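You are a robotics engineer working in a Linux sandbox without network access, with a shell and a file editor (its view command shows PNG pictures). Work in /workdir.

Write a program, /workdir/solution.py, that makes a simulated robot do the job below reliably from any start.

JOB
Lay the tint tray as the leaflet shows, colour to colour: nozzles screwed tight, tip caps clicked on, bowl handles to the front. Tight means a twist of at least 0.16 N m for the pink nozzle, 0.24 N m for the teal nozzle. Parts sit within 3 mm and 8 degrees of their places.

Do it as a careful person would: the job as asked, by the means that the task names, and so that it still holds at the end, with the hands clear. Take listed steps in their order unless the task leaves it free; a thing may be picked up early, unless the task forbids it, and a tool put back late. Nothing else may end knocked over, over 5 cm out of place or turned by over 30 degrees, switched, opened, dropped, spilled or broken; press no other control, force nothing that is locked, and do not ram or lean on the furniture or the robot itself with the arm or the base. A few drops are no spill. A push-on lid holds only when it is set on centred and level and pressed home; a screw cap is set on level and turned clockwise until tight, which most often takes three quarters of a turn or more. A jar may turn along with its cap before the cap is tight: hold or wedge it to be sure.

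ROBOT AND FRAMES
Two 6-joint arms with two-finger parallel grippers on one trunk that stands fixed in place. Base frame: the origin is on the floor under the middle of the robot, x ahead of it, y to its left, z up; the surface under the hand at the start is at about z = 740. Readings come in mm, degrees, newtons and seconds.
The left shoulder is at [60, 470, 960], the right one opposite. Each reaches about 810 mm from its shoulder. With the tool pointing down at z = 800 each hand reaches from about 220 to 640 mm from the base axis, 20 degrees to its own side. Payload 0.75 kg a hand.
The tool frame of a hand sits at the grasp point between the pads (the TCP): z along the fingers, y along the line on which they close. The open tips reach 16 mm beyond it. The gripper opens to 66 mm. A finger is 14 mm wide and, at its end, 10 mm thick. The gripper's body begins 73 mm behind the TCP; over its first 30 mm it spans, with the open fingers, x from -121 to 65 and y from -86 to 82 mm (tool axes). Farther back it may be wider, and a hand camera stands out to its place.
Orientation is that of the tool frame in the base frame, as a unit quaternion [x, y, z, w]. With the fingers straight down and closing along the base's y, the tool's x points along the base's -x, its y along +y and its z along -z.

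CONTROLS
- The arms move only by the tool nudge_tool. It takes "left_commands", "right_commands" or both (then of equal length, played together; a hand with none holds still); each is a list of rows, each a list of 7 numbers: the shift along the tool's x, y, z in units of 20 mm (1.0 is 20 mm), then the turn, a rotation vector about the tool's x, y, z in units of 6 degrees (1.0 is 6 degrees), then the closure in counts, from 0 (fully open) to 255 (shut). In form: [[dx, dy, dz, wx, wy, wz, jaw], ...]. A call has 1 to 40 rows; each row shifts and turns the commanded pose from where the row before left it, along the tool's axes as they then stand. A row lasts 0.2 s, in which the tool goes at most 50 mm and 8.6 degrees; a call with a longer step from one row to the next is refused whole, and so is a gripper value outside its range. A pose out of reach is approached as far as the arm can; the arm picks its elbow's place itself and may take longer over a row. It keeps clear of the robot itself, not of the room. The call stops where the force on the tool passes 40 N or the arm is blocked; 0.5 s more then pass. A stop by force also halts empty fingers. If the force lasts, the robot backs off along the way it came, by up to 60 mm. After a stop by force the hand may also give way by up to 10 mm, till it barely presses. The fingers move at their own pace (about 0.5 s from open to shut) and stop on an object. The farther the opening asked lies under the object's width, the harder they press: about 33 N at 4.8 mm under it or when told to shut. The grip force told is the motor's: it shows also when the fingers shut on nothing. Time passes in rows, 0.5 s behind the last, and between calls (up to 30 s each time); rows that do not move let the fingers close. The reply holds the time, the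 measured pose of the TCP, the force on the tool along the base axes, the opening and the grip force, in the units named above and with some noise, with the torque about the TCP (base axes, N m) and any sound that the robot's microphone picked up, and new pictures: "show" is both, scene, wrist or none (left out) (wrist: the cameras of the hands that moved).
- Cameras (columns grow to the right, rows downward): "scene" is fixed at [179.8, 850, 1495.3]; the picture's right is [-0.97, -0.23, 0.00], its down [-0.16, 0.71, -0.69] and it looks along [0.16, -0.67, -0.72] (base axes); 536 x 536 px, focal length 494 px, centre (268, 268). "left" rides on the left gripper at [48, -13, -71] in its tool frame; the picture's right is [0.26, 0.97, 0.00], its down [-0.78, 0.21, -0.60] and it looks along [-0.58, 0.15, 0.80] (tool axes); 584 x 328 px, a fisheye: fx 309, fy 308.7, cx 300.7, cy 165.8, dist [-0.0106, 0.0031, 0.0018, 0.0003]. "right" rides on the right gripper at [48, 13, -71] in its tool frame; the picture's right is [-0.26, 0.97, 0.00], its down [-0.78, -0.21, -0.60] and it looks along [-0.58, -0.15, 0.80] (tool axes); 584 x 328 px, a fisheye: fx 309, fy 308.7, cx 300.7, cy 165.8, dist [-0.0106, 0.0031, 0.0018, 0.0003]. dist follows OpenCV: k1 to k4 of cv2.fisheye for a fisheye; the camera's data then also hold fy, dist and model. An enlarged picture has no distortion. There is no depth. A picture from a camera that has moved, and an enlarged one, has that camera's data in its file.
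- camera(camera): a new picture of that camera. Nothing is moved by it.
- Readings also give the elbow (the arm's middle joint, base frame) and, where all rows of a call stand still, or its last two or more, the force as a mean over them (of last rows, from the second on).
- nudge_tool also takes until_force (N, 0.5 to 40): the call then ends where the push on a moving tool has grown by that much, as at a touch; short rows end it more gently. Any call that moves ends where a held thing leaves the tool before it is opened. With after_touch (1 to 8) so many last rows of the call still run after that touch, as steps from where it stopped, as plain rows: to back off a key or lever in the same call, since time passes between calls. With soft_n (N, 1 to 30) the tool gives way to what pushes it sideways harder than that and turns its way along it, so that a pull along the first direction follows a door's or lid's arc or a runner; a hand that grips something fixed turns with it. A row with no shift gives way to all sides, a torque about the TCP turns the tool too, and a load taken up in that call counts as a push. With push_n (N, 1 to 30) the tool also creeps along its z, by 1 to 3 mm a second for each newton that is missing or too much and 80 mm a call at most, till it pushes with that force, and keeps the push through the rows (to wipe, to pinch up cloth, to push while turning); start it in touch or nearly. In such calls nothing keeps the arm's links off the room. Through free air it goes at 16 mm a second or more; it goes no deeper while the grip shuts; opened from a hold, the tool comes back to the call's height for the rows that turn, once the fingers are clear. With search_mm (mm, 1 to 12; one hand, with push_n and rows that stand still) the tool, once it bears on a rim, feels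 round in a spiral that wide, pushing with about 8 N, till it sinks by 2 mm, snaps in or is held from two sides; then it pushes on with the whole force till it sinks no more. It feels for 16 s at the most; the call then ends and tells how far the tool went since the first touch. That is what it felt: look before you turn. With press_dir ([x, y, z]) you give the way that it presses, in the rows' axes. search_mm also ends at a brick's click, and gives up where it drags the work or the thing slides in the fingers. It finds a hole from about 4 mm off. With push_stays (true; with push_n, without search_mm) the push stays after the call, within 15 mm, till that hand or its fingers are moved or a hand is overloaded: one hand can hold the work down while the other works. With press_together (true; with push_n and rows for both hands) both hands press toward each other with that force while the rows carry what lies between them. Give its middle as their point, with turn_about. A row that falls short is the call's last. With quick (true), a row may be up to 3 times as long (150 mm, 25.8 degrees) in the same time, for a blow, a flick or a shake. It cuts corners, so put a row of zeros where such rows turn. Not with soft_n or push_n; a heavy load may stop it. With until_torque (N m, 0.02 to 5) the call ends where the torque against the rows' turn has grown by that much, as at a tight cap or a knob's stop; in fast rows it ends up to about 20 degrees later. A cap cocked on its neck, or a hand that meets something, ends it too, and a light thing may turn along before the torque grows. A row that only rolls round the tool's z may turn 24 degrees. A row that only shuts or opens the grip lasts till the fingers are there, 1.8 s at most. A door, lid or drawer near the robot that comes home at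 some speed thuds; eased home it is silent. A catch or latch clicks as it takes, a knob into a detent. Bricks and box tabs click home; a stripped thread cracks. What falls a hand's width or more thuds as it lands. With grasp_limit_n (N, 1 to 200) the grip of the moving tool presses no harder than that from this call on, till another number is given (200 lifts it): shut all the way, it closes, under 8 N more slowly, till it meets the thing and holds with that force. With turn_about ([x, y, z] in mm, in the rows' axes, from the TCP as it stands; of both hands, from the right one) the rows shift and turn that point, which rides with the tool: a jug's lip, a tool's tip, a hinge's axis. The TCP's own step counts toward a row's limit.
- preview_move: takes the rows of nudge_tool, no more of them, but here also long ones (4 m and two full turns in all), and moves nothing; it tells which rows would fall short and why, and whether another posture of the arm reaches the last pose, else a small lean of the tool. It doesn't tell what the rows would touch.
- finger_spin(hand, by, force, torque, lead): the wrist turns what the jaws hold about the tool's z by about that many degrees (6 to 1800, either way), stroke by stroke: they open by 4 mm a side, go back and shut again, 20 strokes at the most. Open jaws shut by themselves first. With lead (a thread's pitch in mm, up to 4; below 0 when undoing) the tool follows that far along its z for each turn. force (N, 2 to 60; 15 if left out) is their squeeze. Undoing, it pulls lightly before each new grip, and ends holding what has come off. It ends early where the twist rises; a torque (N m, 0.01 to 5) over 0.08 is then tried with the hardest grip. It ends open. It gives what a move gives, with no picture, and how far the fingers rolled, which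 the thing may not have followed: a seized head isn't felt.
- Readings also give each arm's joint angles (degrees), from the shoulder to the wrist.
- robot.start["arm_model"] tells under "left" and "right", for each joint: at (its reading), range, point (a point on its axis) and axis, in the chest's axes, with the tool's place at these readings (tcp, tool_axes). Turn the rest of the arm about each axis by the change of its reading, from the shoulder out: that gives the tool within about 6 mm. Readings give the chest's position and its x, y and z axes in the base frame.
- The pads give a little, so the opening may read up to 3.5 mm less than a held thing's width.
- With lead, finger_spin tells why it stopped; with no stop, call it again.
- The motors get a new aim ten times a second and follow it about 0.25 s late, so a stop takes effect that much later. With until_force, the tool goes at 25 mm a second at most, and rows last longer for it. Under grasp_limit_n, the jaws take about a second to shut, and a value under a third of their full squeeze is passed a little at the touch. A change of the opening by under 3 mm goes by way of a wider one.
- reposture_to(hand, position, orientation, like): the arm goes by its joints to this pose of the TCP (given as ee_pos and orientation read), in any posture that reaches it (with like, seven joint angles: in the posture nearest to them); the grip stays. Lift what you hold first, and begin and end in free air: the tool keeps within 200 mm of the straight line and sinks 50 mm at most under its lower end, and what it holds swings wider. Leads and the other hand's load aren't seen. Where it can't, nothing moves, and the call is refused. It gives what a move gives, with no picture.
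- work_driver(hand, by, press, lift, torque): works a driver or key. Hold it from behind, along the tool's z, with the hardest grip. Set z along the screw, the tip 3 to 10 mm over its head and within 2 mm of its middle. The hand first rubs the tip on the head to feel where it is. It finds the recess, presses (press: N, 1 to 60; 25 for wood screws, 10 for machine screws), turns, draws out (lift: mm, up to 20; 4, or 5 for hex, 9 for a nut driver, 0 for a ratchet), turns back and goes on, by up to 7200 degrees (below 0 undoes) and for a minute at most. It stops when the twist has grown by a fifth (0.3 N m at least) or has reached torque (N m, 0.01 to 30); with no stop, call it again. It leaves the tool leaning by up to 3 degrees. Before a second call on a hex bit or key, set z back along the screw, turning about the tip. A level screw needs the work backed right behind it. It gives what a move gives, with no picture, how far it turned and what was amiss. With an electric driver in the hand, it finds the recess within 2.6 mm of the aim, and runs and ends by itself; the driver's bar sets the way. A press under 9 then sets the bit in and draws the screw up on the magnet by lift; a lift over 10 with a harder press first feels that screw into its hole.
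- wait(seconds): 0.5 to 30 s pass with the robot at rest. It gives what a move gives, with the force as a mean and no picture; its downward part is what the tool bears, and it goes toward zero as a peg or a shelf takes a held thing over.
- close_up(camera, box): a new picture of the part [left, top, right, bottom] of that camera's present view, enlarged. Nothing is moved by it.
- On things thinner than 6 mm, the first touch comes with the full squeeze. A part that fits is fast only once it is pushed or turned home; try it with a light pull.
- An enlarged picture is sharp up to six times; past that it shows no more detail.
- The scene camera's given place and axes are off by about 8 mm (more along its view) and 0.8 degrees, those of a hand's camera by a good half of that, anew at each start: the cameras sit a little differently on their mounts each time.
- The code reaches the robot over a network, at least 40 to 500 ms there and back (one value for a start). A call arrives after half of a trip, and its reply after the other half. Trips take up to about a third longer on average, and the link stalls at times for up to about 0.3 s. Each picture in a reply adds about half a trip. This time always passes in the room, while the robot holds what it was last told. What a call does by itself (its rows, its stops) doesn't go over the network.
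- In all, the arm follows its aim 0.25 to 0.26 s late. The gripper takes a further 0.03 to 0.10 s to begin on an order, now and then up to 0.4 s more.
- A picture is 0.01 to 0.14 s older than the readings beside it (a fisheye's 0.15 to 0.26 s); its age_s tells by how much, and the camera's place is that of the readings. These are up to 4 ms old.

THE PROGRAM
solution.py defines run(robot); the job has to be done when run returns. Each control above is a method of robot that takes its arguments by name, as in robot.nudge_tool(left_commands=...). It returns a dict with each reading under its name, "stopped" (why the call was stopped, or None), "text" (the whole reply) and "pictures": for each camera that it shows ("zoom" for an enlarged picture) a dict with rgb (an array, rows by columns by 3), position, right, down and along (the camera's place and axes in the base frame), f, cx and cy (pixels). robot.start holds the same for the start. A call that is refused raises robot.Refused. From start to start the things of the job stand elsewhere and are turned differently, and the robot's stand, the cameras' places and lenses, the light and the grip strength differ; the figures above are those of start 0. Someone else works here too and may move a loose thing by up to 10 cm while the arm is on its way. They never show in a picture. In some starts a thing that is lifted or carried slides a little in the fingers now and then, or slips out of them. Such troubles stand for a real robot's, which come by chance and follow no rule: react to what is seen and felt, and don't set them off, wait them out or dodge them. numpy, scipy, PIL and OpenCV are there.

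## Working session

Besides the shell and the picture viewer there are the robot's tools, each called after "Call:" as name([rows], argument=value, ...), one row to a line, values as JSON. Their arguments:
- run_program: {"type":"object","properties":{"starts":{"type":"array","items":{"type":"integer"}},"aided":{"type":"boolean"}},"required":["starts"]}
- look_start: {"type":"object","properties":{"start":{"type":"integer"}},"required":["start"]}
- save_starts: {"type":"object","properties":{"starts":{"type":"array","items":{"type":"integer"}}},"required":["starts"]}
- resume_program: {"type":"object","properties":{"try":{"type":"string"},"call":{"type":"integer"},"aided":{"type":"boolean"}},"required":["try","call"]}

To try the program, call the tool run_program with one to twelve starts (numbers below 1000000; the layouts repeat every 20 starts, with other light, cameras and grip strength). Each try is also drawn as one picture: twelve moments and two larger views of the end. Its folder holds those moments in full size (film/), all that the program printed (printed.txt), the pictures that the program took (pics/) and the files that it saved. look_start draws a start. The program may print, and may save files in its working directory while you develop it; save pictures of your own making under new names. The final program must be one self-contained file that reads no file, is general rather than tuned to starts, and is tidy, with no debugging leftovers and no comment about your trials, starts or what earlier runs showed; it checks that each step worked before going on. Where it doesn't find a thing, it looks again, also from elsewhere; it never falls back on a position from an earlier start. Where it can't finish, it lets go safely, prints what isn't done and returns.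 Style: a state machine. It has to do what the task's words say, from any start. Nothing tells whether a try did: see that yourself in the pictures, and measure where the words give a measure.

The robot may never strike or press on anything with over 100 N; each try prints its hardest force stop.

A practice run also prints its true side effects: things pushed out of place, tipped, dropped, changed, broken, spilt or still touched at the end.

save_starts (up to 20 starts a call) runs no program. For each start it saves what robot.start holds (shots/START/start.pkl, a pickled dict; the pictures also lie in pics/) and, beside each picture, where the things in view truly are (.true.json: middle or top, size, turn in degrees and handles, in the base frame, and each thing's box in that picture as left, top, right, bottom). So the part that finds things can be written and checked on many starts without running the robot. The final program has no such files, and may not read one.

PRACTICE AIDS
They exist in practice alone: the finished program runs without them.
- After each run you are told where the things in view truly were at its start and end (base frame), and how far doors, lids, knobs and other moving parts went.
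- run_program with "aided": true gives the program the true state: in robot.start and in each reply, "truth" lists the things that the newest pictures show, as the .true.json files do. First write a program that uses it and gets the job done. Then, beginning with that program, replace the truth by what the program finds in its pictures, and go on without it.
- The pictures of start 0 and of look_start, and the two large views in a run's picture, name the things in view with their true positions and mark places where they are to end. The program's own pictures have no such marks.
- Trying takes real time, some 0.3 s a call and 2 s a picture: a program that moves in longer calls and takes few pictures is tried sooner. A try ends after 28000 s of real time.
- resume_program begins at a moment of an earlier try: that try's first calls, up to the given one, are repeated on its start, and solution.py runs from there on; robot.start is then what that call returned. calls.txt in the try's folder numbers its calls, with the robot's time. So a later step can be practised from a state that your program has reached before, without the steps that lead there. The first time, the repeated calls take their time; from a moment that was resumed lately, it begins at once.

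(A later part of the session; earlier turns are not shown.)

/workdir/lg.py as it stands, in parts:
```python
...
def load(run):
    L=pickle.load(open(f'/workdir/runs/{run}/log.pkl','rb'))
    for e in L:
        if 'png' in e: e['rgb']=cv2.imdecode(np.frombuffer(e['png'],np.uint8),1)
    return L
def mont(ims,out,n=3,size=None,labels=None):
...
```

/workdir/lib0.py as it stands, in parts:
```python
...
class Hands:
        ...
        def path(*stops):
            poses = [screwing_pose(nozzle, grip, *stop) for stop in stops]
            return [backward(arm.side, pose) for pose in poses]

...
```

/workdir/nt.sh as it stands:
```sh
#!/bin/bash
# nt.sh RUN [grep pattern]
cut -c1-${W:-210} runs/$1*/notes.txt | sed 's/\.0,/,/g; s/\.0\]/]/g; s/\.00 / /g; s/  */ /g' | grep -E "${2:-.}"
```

Call:
run_program(starts=[0,1,2,7,11,16,18,19], aided=true)

```text
start 0: the program ran to its end; ended at 138 s after 60 calls; force stops 0; side effects: none; picture: runs/028_start0/film.png
truly, at the start (base frame, mm): tint tray middle [331.0, 198.0, 766.0], turned -86.0 degrees; pink colour bowl middle [473.0, 460.0, 766.0], turned -20.0 degrees; pink banded bottle middle [527.0, -76.0, 797.0], turned 173.0 degrees; pink tint tube middle [223.0, -71.0, 750.0], turned -3.0 degrees; pink colour brush middle [483.0, 210.0, 753.0], turned 180.0 degrees; teal colour bowl middle [285.0, 491.0, 766.0], turned 21.0 degrees; teal banded bottle middle [557.0, 1.0, 797.0], turned 98.0 degrees; teal tint tube middle [313.0, -88.0, 750.0], turned 3.0 degrees; teal colour brush middle [536.0, 179.0, 753.0], turned 180.0 degrees; pink nozzle middle [458.0, -11.0, 765.0], turned -88.0 degrees; pink tip cap middle [405.0, -39.0, 749.0], turned -85.0 degrees; teal nozzle middle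 [456.0, -110.0, 765.0], turned -66.0 degrees; teal tip cap middle [390.0, -134.0, 749.0], turned -130.0 degrees; brush rest middle [509.0, 194.0, 745.0], turned -91.0 degrees; tint tray leaflet middle [687.0, 320.0, 873.0], turned -89.0 degrees
truly, at the end (base frame, mm): tint tray middle [331.0, 198.0, 766.0], turned -86.0 degrees; pink colour bowl middle [473.0, 460.0, 766.0], turned -20.0 degrees; pink banded bottle middle [527.0, -76.0, 797.0], turned 173.0 degrees; pink tint tube middle [223.0, -71.0, 750.0], turned -3.0 degrees; pink colour brush middle [483.0, 210.0, 753.0], turned 180.0 degrees; teal colour bowl middle [285.0, 491.0, 766.0], turned 21.0 degrees; teal banded bottle middle [557.0, 1.0, 797.0], turned 98.0 degrees; teal tint tube middle [313.0, -88.0, 750.0], turned 3.0 degrees; teal colour brush middle [536.0, 179.0, 753.0], turned 180.0 degrees; pink nozzle middle [458.0, -11.0, 765.0], turned -88.0 degrees; pink tip cap middle [405.0, -39.0, 749.0], turned -85.0 degrees; teal nozzle middle [456.0, -110.0, 765.0], turned -66.0 degrees; teal tip cap middle [390.0, -134.0, 749.0], turned -130.0 degrees; pink mailer right front ear middle [254.0, 863.0, 741.0], turned to -0.0 degrees (shut 90.0, open 0.0); pink mailer right inner wall middle [335.0, 784.0, 741.0], turned to -0.0 degrees (shut 90.0, open 0.0); pink mailer right wall top middle [335.0, 817.0, 741.0], turned to -0.0 degrees (shut 90.0, open 0.0)
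truly, parts that move: pink mailer right inner wall turns from 90 (shut) to 0 (open) degrees: -0 at the start, -0 to -0 on the way, -0 at the end; pink mailer right wall top turns from 90 (shut) to 0 (open) degrees: -0 at the start, -0 to -0 on the way, -0 at the end; pink mailer right lid wing turns from 90 (shut) to 0 (open) degrees: 0 at the start, 0 to 0 on the way, 0 at the end; pink mailer right front ear turns from 90 (shut) to 0 (open) degrees: -0 at the start, -0 to -0 on the way, -0 at the end

start 1: the program ran to its end; ended at 158 s after 62 calls; force stops 0; side effects: none; picture: runs/028_start1/film.png
truly, at the start (base frame, mm): tint tray middle [411.0, 117.0, 766.0], turned -87.0 degrees; pink colour bowl middle [597.0, 439.0, 766.0], turned -171.0 degrees; pink banded bottle middle [676.0, -8.0, 797.0], turned -122.0 degrees; pink tint tube middle [348.0, -178.0, 750.0], turned -14.0 degrees; pink colour brush middle [562.0, 222.0, 753.0], turned -177.0 degrees; teal colour bowl middle [399.0, 409.0, 766.0], turned 85.0 degrees; teal banded bottle middle [662.0, -155.0, 797.0], turned -153.0 degrees; teal tint tube middle [427.0, -137.0, 750.0], turned 1.0 degrees; teal colour brush middle [617.0, 194.0, 753.0], turned -177.0 degrees; pink nozzle middle [575.0, -127.0, 765.0], turned -96.0 degrees; pink tip cap middle [527.0, -119.0, 749.0], turned -98.0 degrees; teal nozzle middle [550.0, -213.0, 765.0], turned -114.0 degrees; teal tip cap middle [489.0, -105.0, 749.0], turned -115.0 degrees; brush rest middle [590.0, 208.0, 745.0], turned -88.0 degrees; conditioner bottle middle [520.0, -609.0, 997.0], turned -79.0 degrees
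truly, at the end (base frame, mm): tint tray middle [411.0, 117.0, 766.0], turned -87.0 degrees; pink colour bowl middle [597.0, 439.0, 766.0], turned -171.0 degrees; pink banded bottle middle [676.0, -8.0, 797.0], turned -122.0 degrees; pink tint tube middle [348.0, -178.0, 750.0], turned -14.0 degrees; pink colour brush middle [562.0, 222.0, 753.0], turned -177.0 degrees; teal colour bowl middle [399.0, 409.0, 766.0], turned 85.0 degrees; teal banded bottle middle [662.0, -155.0, 797.0], turned -153.0 degrees; teal tint tube middle [427.0, -137.0, 750.0], turned 1.0 degrees; teal colour brush middle [617.0, 194.0, 753.0], turned -177.0 degrees; pink nozzle middle [575.0, -127.0, 765.0], turned -96.0 degrees; pink tip cap middle [527.0, -119.0, 749.0], turned -98.0 degrees; teal nozzle middle [550.0, -213.0, 765.0], turned -114.0 degrees; teal tip cap middle [489.0, -105.0, 749.0], turned -115.0 degrees; purple mask carton middle [480.0, 590.0, 749.0], turned -2.0 degrees; pink mailer right inner wall middle [435.0, 684.0, 741.0], turned to -0.0 degrees (shut 90.0, open 0.0); pink mailer right wall top middle [435.0, 717.0, 741.0], turned to -0.0 degrees (shut 90.0, open 0.0)
truly, parts that move: pink mailer right front ear turns from 90 (shut) to 0 (open) degrees: -0 at the start, -0 to -0 on the way, -0 at the end; pink mailer right inner wall turns from 90 (shut) to 0 (open) degrees: -0 at the start, -0 to -0 on the way, -0 at the end; pink mailer right wall top turns from 90 (shut) to 0 (open) degrees: -0 at the start, -0 to -0 on the way, -0 at the end; pink mailer right lid wing turns from 90 (shut) to 0 (open) degrees: 0 at the start, 0 to 0 on the way, 0 at the end

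start 2: the program ran to its end; ended at 153 s after 62 calls; force stops 0; side effects: none; picture: runs/028_start2/film.png
truly, at the start (base frame, mm): tint tray middle [353.0, 56.0, 766.0], turned -88.0 degrees; pink colour bowl middle [538.0, 395.0, 766.0], turned -15.0 degrees; pink banded bottle middle [594.0, -240.0, 797.0], turned 135.0 degrees; pink tint tube middle [287.0, -200.0, 750.0], turned 15.0 degrees; pink colour brush middle [543.0, 132.0, 753.0], turned 170.0 degrees; teal colour bowl middle [350.0, 356.0, 766.0], turned 30.0 degrees; teal banded bottle middle [543.0, -64.0, 797.0], turned 90.0 degrees; teal tint tube middle [373.0, -198.0, 750.0], turned 3.0 degrees; teal colour brush middle [590.0, 93.0, 753.0], turned 170.0 degrees; pink nozzle middle [569.0, -128.0, 765.0], turned -122.0 degrees; pink tip cap middle [464.0, -188.0, 749.0], turned 100.0 degrees; teal nozzle middle [503.0, -142.0, 765.0], turned 171.0 degrees; teal tip cap middle [528.0, -192.0, 749.0], turned -59.0 degrees; brush rest middle [567.0, 112.0, 745.0], turned -100.0 degrees
truly, at the end (base frame, mm): tint tray middle [353.0, 56.0, 766.0], turned -88.0 degrees; pink colour bowl middle [538.0, 395.0, 766.0], turned -15.0 degrees; pink banded bottle middle [594.0, -240.0, 797.0], turned 135.0 degrees; pink tint tube middle [287.0, -200.0, 750.0], turned 15.0 degrees; pink colour brush middle [543.0, 132.0, 753.0], turned 170.0 degrees; teal colour bowl middle [350.0, 356.0, 766.0], turned 30.0 degrees; teal banded bottle middle [543.0, -64.0, 797.0], turned 90.0 degrees; teal tint tube middle [373.0, -198.0, 750.0], turned 3.0 degrees; teal colour brush middle [590.0, 93.0, 753.0], turned 170.0 degrees; pink nozzle middle [569.0, -128.0, 765.0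], turned -122.0 degrees; pink tip cap middle [464.0, -188.0, 749.0], turned 100.0 degrees; teal nozzle middle [503.0, -142.0, 765.0], turned 171.0 degrees; teal tip cap middle [528.0, -192.0, 749.0], turned -59.0 degrees; purple mask carton middle [430.0, 540.0, 749.0], turned -2.0 degrees; pink mailer right inner wall middle [385.0, 634.0, 741.0], turned to -0.0 degrees (shut 90.0, open 0.0); pink mailer right wall top middle [385.0, 667.0, 741.0], turned to -0.0 degrees (shut 90.0, open 0.0)
truly, parts that move: pink mailer right front ear turns from 90 (shut) to 0 (open) degrees: -0 at the start, -0 to -0 on the way, -0 at the end; pink mailer right inner wall turns from 90 (shut) to 0 (open) degrees: -0 at the start, -0 to -0 on the way, -0 at the end; pink mailer right wall top turns from 90 (shut) to 0 (open) degrees: -0 at the start, -0 to -0 on the way, -0 at the end; pink mailer right back ear turns from 90 (shut) to 0 (open) degrees: 0 at the start, 0 to 0 on the way, 0 at the end

start 7: the program ran to its end; ended at 107 s after 46 calls; force stops 0; side effects: none; picture: runs/028_start7/film.png
truly, at the start (base frame, mm): tint tray middle [472.0, 57.0, 766.0], turned -87.0 degrees; pink colour bowl middle [640.0, 413.0, 766.0], turned 13.0 degrees; pink banded bottle middle [666.0, -72.0, 797.0], turned -38.0 degrees; pink tint tube middle [399.0, -211.0, 750.0], turned 9.0 degrees; pink colour brush middle [639.0, 143.0, 753.0], turned -175.0 degrees; teal colour bowl middle [464.0, 338.0, 766.0], turned 23.0 degrees; teal banded bottle middle [655.0, -227.0, 797.0], turned 70.0 degrees; teal tint tube middle [471.0, -201.0, 750.0], turned 0.0 degrees; teal colour brush middle [695.0, 117.0, 753.0], turned -175.0 degrees; pink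 nozzle middle [630.0, -143.0, 765.0], turned -122.0 degrees; pink tip cap middle [517.0, -164.0, 749.0], turned -4.0 degrees; teal nozzle middle [557.0, -170.0, 765.0], turned -87.0 degrees; teal tip cap middle [574.0, -217.0, 749.0], turned 122.0 degrees; brush rest middle [667.0, 130.0, 745.0], turned -86.0 degrees
truly, at the end (base frame, mm): tint tray middle [472.0, 57.0, 766.0], turned -87.0 degrees; pink colour bowl middle [640.0, 413.0, 766.0], turned 13.0 degrees; pink banded bottle middle [666.0, -72.0, 797.0], turned -38.0 degrees; pink tint tube middle [399.0, -211.0, 750.0], turned 9.0 degrees; pink colour brush middle [639.0, 143.0, 753.0], turned -175.0 degrees; teal colour bowl middle [464.0, 338.0, 766.0], turned 23.0 degrees; teal banded bottle middle [655.0, -227.0, 797.0], turned 70.0 degrees; teal tint tube middle [471.0, -201.0, 750.0], turned 0.0 degrees; teal colour brush middle [695.0, 117.0, 753.0], turned -175.0 degrees; pink nozzle middle [630.0, -143.0, 765.0], turned -122.0 degrees; pink tip cap middle [517.0, -164.0, 749.0], turned -4.0 degrees; teal nozzle middle [557.0, -170.0, 765.0], turned -87.0 degrees; teal tip cap middle [574.0, -217.0, 749.0], turned 122.0 degrees; pink mailer front wall middle [403.0, 820.0, 741.0], turned to 0.0 degrees (shut 90.0, open 0.0); pink mailer middle [485.0, 820.0, 741.0], turned -90.0 degrees; pink mailer left front ear middle [405.0, 927.0, 741.0], turned to -0.0 degrees (shut 90.0, open 0.0)
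truly, parts that move: pink mailer right front ear turns from 90 (shut) to 0 (open) degrees: -0 at the start, -0 to -0 on the way, -0 at the end; pink mailer front wall turns from 90 (shut) to 0 (open) degrees: 0 at the start, 0 to 0 on the way, 0 at the end; pink mailer right inner wall turns from 90 (shut) to 0 (open) degrees: -0 at the start, -0 to -0 on the way, -0 at the end; pink mailer right wall top turns from 90 (shut) to 0 (open) degrees: -0 at the start, -0 to -0 on the way, -0 at the end; pink mailer right lid wing turns from 90 (shut) to 0 (open) degrees: 0 at the start, 0 to 0 on the way, 0 at the end; pink mailer right back ear turns from 90 (shut) to 0 (open) degrees: 0 at the start, 0 to 0 on the way, 0 at the end; pink mailer left front ear turns from 90 (shut) to 0 (open) degrees: -0 at the start, -0 to -0 on the way, -0 at the end

start 11: the program ran to its end; ended at 150 s after 62 calls; force stops 0; side effects: none; picture: runs/028_start11/film.png
truly, at the start (base frame, mm): tint tray middle [377.0, 160.0, 766.0], turned -90.0 degrees; pink colour bowl middle [580.0, 395.0, 766.0], turned 22.0 degrees; pink banded bottle middle [682.0, -93.0, 797.0], turned 85.0 degrees; pink tint tube middle [277.0, -128.0, 750.0], turned -4.0 degrees; pink colour brush middle [567.0, 184.0, 753.0], turned -177.0 degrees; teal colour bowl middle [358.0, 447.0, 766.0], turned 38.0 degrees; teal banded bottle middle [528.0, -9.0, 797.0], turned -106.0 degrees; teal tint tube middle [361.0, -107.0, 750.0], turned -10.0 degrees; teal colour brush middle [623.0, 157.0, 753.0], turned -177.0 degrees; pink nozzle middle [549.0, -72.0, 765.0], turned 160.0 degrees; pink tip cap middle [427.0, -46.0, 749.0], turned 172.0 degrees; teal nozzle middle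 [554.0, -124.0, 765.0], turned -88.0 degrees; teal tip cap middle [445.0, -113.0, 749.0], turned -91.0 degrees; brush rest middle [595.0, 171.0, 745.0], turned -87.0 degrees; tint tray leaflet middle [815.0, 229.0, 873.0], turned -90.0 degrees
truly, at the end (base frame, mm): tint tray middle [377.0, 160.0, 766.0], turned -90.0 degrees; pink colour bowl middle [580.0, 395.0, 766.0], turned 22.0 degrees; pink banded bottle middle [682.0, -93.0, 797.0], turned 85.0 degrees; pink tint tube middle [277.0, -128.0, 750.0], turned -4.0 degrees; pink colour brush middle [567.0, 184.0, 753.0], turned -177.0 degrees; teal colour bowl middle [358.0, 447.0, 766.0], turned 38.0 degrees; teal banded bottle middle [528.0, -9.0, 797.0], turned -106.0 degrees; teal tint tube middle [361.0, -107.0, 750.0], turned -10.0 degrees; teal colour brush middle [623.0, 157.0, 753.0], turned -177.0 degrees; pink nozzle middle [549.0, -72.0, 765.0], turned 160.0 degrees; pink tip cap middle [427.0, -46.0, 749.0], turned 172.0 degrees; teal nozzle middle [554.0, -124.0, 765.0], turned -88.0 degrees; teal tip cap middle [445.0, -113.0, 749.0], turned -91.0 degrees; purple mask carton middle [430.0, 640.0, 749.0], turned -2.0 degrees; pink mailer right inner wall middle [385.0, 734.0, 741.0], turned to -0.0 degrees (shut 90.0, open 0.0); pink mailer right wall top middle [385.0, 767.0, 741.0], turned to -0.0 degrees (shut 90.0, open 0.0)
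truly, parts that move: pink mailer right front ear turns from 90 (shut) to 0 (open) degrees: -0 at the start, -0 to -0 on the way, -0 at the end; pink mailer right inner wall turns from 90 (shut) to 0 (open) degrees: -0 at the start, -0 to -0 on the way, -0 at the end; pink mailer right wall top turns from 90 (shut) to 0 (open) degrees: -0 at the start, -0 to -0 on the way, -0 at the end

start 16: the program ran to its end; ended at 151 s after 62 calls; force stops 0; side effects: none; picture: runs/028_start16/film.png
truly, at the start (base frame, mm): tint tray middle [356.0, 47.0, 766.0], turned -92.0 degrees; pink colour bowl middle [514.0, 303.0, 766.0], turned -17.0 degrees; pink banded bottle middle [560.0, -96.0, 797.0], turned -150.0 degrees; pink tint tube middle [290.0, -205.0, 750.0], turned 16.0 degrees; pink colour brush middle [515.0, 95.0, 753.0], turned 176.0 degrees; teal colour bowl middle [332.0, 336.0, 766.0], turned 9.0 degrees; teal banded bottle middle [671.0, -163.0, 797.0], turned -8.0 degrees; teal tint tube middle [371.0, -215.0, 750.0], turned -4.0 degrees; teal colour brush middle [566.0, 60.0, 753.0], turned 176.0 degrees; pink nozzle middle [536.0, -194.0, 765.0], turned 176.0 degrees; pink tip cap middle [435.0, -170.0, 749.0], turned -68.0 degrees; teal nozzle middle [519.0, -263.0, 765.0], turned -62.0 degrees; teal tip cap middle [465.0, -208.0, 749.0], turned -97.0 degrees; brush rest middle [541.0, 78.0, 745.0], turned -95.0 degrees; conditioner bottle middle [470.0, -659.0, 997.0], turned -79.0 degrees
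truly, at the end (base frame, mm): tint tray middle [356.0, 47.0, 766.0], turned -92.0 degrees; pink colour bowl middle [514.0, 303.0, 766.0], turned -17.0 degrees; pink banded bottle middle [560.0, -96.0, 797.0], turned -150.0 degrees; pink tint tube middle [290.0, -205.0, 750.0], turned 16.0 degrees; pink colour brush middle [515.0, 95.0, 753.0], turned 176.0 degrees; teal colour bowl middle [332.0, 336.0, 766.0], turned 9.0 degrees; teal banded bottle middle [671.0, -163.0, 797.0], turned -8.0 degrees; teal tint tube middle [371.0, -215.0, 750.0], turned -4.0 degrees; teal colour brush middle [566.0, 60.0, 753.0], turned 176.0 degrees; pink nozzle middle [536.0, -194.0, 765.0], turned 176.0 degrees; pink tip cap middle [435.0, -170.0, 749.0], turned -68.0 degrees; teal nozzle middle [519.0, -263.0, 765.0], turned -62.0 degrees; teal tip cap middle [465.0, -208.0, 749.0], turned -97.0 degrees; purple mask carton middle [430.0, 540.0, 749.0], turned -2.0 degrees; pink mailer right inner wall middle [385.0, 634.0, 741.0], turned to -0.0 degrees (shut 90.0, open 0.0); pink mailer right wall top middle [385.0, 667.0, 741.0], turned to -0.0 degrees (shut 90.0, open 0.0)
truly, parts that move: pink mailer right front ear turns from 90 (shut) to 0 (open) degrees: -0 at the start, -0 to -0 on the way, -0 at the end; pink mailer right inner wall turns from 90 (shut) to 0 (open) degrees: -0 at the start, -0 to -0 on the way, -0 at the end; pink mailer right wall top turns from 90 (shut) to 0 (open) degrees: -0 at the start, -0 to -0 on the way, -0 at the end; pink mailer right lid wing turns from 90 (shut) to 0 (open) degrees: 0 at the start, 0 to 0 on the way, 0 at the end

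start 18: the program ran to its end; ended at 145 s after 62 calls; force stops 0; side effects: none; picture: runs/028_start18/film.png
truly, at the start (base frame, mm): tint tray middle [375.0, 145.0, 766.0], turned -93.0 degrees; pink colour bowl middle [518.0, 439.0, 766.0], turned 30.0 degrees; pink banded bottle middle [680.0, -144.0, 797.0], turned -87.0 degrees; pink tint tube middle [298.0, -176.0, 750.0], turned -5.0 degrees; pink colour brush middle [523.0, 156.0, 753.0], turned -178.0 degrees; teal colour bowl middle [340.0, 410.0, 766.0], turned 1.0 degrees; teal banded bottle middle [533.0, -9.0, 797.0], turned -95.0 degrees; teal tint tube middle [370.0, -146.0, 750.0], turned -5.0 degrees; teal colour brush middle [578.0, 127.0, 753.0], turned -178.0 degrees; pink nozzle middle [534.0, -91.0, 765.0], turned -118.0 degrees; pink tip cap middle [391.0, -59.0, 749.0], turned -111.0 degrees; teal nozzle middle [449.0, -72.0, 765.0], turned -77.0 degrees; teal tip cap middle [524.0, -162.0, 749.0], turned -107.0 degrees; brush rest middle [551.0, 142.0, 745.0], turned -89.0 degrees; tint tray leaflet middle [764.0, 178.0, 873.0], turned -103.0 degrees
truly, at the end (base frame, mm): tint tray middle [375.0, 145.0, 766.0], turned -93.0 degrees; pink colour bowl middle [518.0, 439.0, 766.0], turned 30.0 degrees; pink banded bottle middle [680.0, -144.0, 797.0], turned -87.0 degrees; pink tint tube middle [298.0, -176.0, 750.0], turned -5.0 degrees; pink colour brush middle [523.0, 156.0, 753.0], turned -178.0 degrees; teal colour bowl middle [340.0, 410.0, 766.0], turned 1.0 degrees; teal banded bottle middle [533.0, -9.0, 797.0], turned -95.0 degrees; teal tint tube middle [370.0, -146.0, 750.0], turned -5.0 degrees; teal colour brush middle [578.0, 127.0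, 753.0], turned -178.0 degrees; pink nozzle middle [534.0, -91.0, 765.0], turned -118.0 degrees; pink tip cap middle [391.0, -59.0, 749.0], turned -111.0 degrees; teal nozzle middle [449.0, -72.0, 765.0], turned -77.0 degrees; teal tip cap middle [524.0, -162.0, 749.0], turned -107.0 degrees; pink mailer right inner wall middle [385.0, 684.0, 741.0], turned to -0.0 degrees (shut 90.0, open 0.0); purple mask carton middle [430.0, 590.0, 749.0], turned -2.0 degrees; pink mailer right wall top middle [385.0, 717.0, 741.0], turned to -0.0 degrees (shut 90.0, open 0.0)
truly, parts that move: pink mailer right front ear turns from 90 (shut) to 0 (open) degrees: -0 at the start, -0 to -0 on the way, -0 at the end; pink mailer right inner wall turns from 90 (shut) to 0 (open) degrees: -0 at the start, -0 to -0 on the way, -0 at the end; pink mailer right wall top turns from 90 (shut) to 0 (open) degrees: -0 at the start, -0 to -0 on the way, -0 at the end; pink mailer right lid wing turns from 90 (shut) to 0 (open) degrees: 0 at the start, 0 to 0 on the way, 0 at the end

start 19: the program ran to its end; ended at 133 s after 60 calls; force stops 0; side effects: none; picture: runs/028_start19/film.png
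truly, at the start (base frame, mm): tint tray middle [313.0, 207.0, 766.0], turned -85.0 degrees; pink colour bowl middle [479.0, 517.0, 766.0], turned -118.0 degrees; pink banded bottle middle [510.0, 65.0, 797.0], turned -6.0 degrees; pink tint tube middle [239.0, -49.0, 750.0], turned -14.0 degrees; pink colour brush middle [489.0, 287.0, 753.0], turned 177.0 degrees; teal colour bowl middle [291.0, 508.0, 766.0], turned 15.0 degrees; teal banded bottle middle [598.0, 68.0, 797.0], turned 116.0 degrees; teal tint tube middle [324.0, -80.0, 750.0], turned 3.0 degrees; teal colour brush middle [542.0, 254.0, 753.0], turned 177.0 degrees; pink nozzle middle [442.0, -10.0, 765.0], turned -77.0 degrees; pink tip cap middle [483.0, -5.0, 749.0], turned 8.0 degrees; teal nozzle middle [529.0, -49.0, 765.0], turned -75.0 degrees; teal tip cap middle [413.0, -87.0, 749.0], turned 118.0 degrees; brush rest middle [516.0, 270.0, 745.0], turned -93.0 degrees; tint tray leaflet middle [687.0, 376.0, 873.0], turned -88.0 degrees
truly, at the end (base frame, mm): tint tray middle [313.0, 207.0, 766.0], turned -85.0 degrees; pink colour bowl middle [479.0, 517.0, 766.0], turned -118.0 degrees; pink banded bottle middle [510.0, 65.0, 797.0], turned -6.0 degrees; pink tint tube middle [239.0, -49.0, 750.0], turned -14.0 degrees; pink colour brush middle [489.0, 287.0, 753.0], turned 177.0 degrees; teal colour bowl middle [291.0, 508.0, 766.0], turned 15.0 degrees; teal banded bottle middle [598.0, 68.0, 797.0], turned 116.0 degrees; teal tint tube middle [324.0, -80.0, 750.0], turned 3.0 degrees; teal colour brush middle [542.0, 254.0, 753.0], turned 177.0 degrees; pink nozzle middle [442.0, -10.0, 765.0], turned -77.0 degrees; pink tip cap middle [483.0, -5.0, 749.0], turned 8.0 degrees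; teal nozzle middle [529.0, -49.0, 765.0], turned -75.0 degrees; teal tip cap middle [413.0, -87.0, 749.0], turned 118.0 degrees; pink mailer right front ear middle [255.0, 862.0, 741.0], turned to -0.0 degrees (shut 90.0, open 0.0); pink mailer right inner wall middle [335.0, 784.0, 741.0], turned to -0.0 degrees (shut 90.0, open 0.0); pink mailer right wall top middle [335.0, 817.0, 741.0], turned to -0.0 degrees (shut 90.0, open 0.0)
truly, parts that move: pink mailer right inner wall turns from 90 (shut) to 0 (open) degrees: -0 at the start, -0 to -0 on the way, -0 at the end; pink mailer right wall top turns from 90 (shut) to 0 (open) degrees: -0 at the start, -0 to -0 on the way, -0 at the end; pink mailer right front ear turns from 90 (shut) to 0 (open) degrees: -0 at the start, -0 to -0 on the way, -0 at the end
```

```bash
cd /workdir; for s in 0 1 2 7 11 16 18 19; do echo "$s: $(./nt.sh 028_start$s 'tray|view|scene|target' | sed 's/^\[[^]]*\] //; s/True/T/g; s/False/F/g; s/target \[[^]]*\]//' | tr '\n' ';' | cut -c1-250)"; done; cat > /tmp/t.py <<'E'
import sys; sys.path.insert(0,'/workdir')
from lg import *
ims=[]
for r in('2','7'):
    V=[e for e in load('028_start'+r) if e['tag']=='view'];ims+=[e['rgb'] for e in V[1:2]+V[6:13]][:8]
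mont(ims,'/tmp/a.png',4,300)
E
python /tmp/t.py
```

```text
0: tray [-21. 14. 0.];left 127 viewpoints [T, T, T, T, T, T, T];right 6 viewpoints [T, T, T, T, T, T];scene 1 2 [-0.02 0.03 -0.23 0.39 -0.39 -0.01]; right 43; left 31; left 50; left 128; left 138;
1: tray [ 1. 11. 0.];left 99 viewpoints [T, T, T, T, T, T, T];right 10 viewpoints [T, T, T, T, T, T, T];scene 0.96 425 [-5.39 -3. -7.2 0.19 0.11 0.87]; right 72; right 15; left 18; left 91; left 153;tray [ 5. -14. 0.];left 108 viewpoints [T, T, T, T, T,
2: tray [-7. -6. 0.];left 87 viewpoints [T, T, T, T, T, T, T];right 41 viewpoints [T, T, T, T, T, T, T];scene 0.97 404 [-5.58 6.37 2.48 0.14 -0.29 0.16]; right 83; right 27; left 16; left 103; left 143;
7: tray [108. 365. 0.];left 80 viewpoints [F, F, F, F, F, F, F];right 0 viewpoints [];scene 0 0 [-0.69 0.38 1.86 -0.67 -0.82 -0.11]; left 127; left 33; left 10; left 10; left 36;
11: tray [ 5. -14. 0.];left 108 viewpoints [T, T, T, T, T, T, T];right 8 viewpoints [T, T, T, T, T, T, T];scene 0.97 365 [ 1.23 -0.63 16.33 0.3 -0.61 -0.38]; right 57; left 16; left 30; left 106; left 148;
16: tray [ 2. 15. 0.];left 90 viewpoints [T, T, T, T, T, T, T];right 33 viewpoints [T, T, T, T, T, T, T];scene 0.94 426 [ 2.45 4.28 -2.93 0.24 0.66 -0.4 ]; right 84; right 26; left 19; left 96; left 146;
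18: tray [1. 7. 0.];left 112 viewpoints [T, T, T, T, T, T, T];right 8 viewpoints [T, T, T, T, T, T, T];scene 0.98 131 [ 1.83 3.55 -16.71 0.1 -0.04 -0.06]; right 61; right 13; left 20; left 97; left 145;
19: tray [ 3. -1. 0.];left 127 viewpoints [T, T, T, T, T, T, T];right 6 viewpoints [T, T, T, T, T, T];scene 0.88 246 [ 3.19 0.26 14.2 0.13 -0.51 -0.2 ]; right 41; left 36; left 65; left 136; left 133;
```

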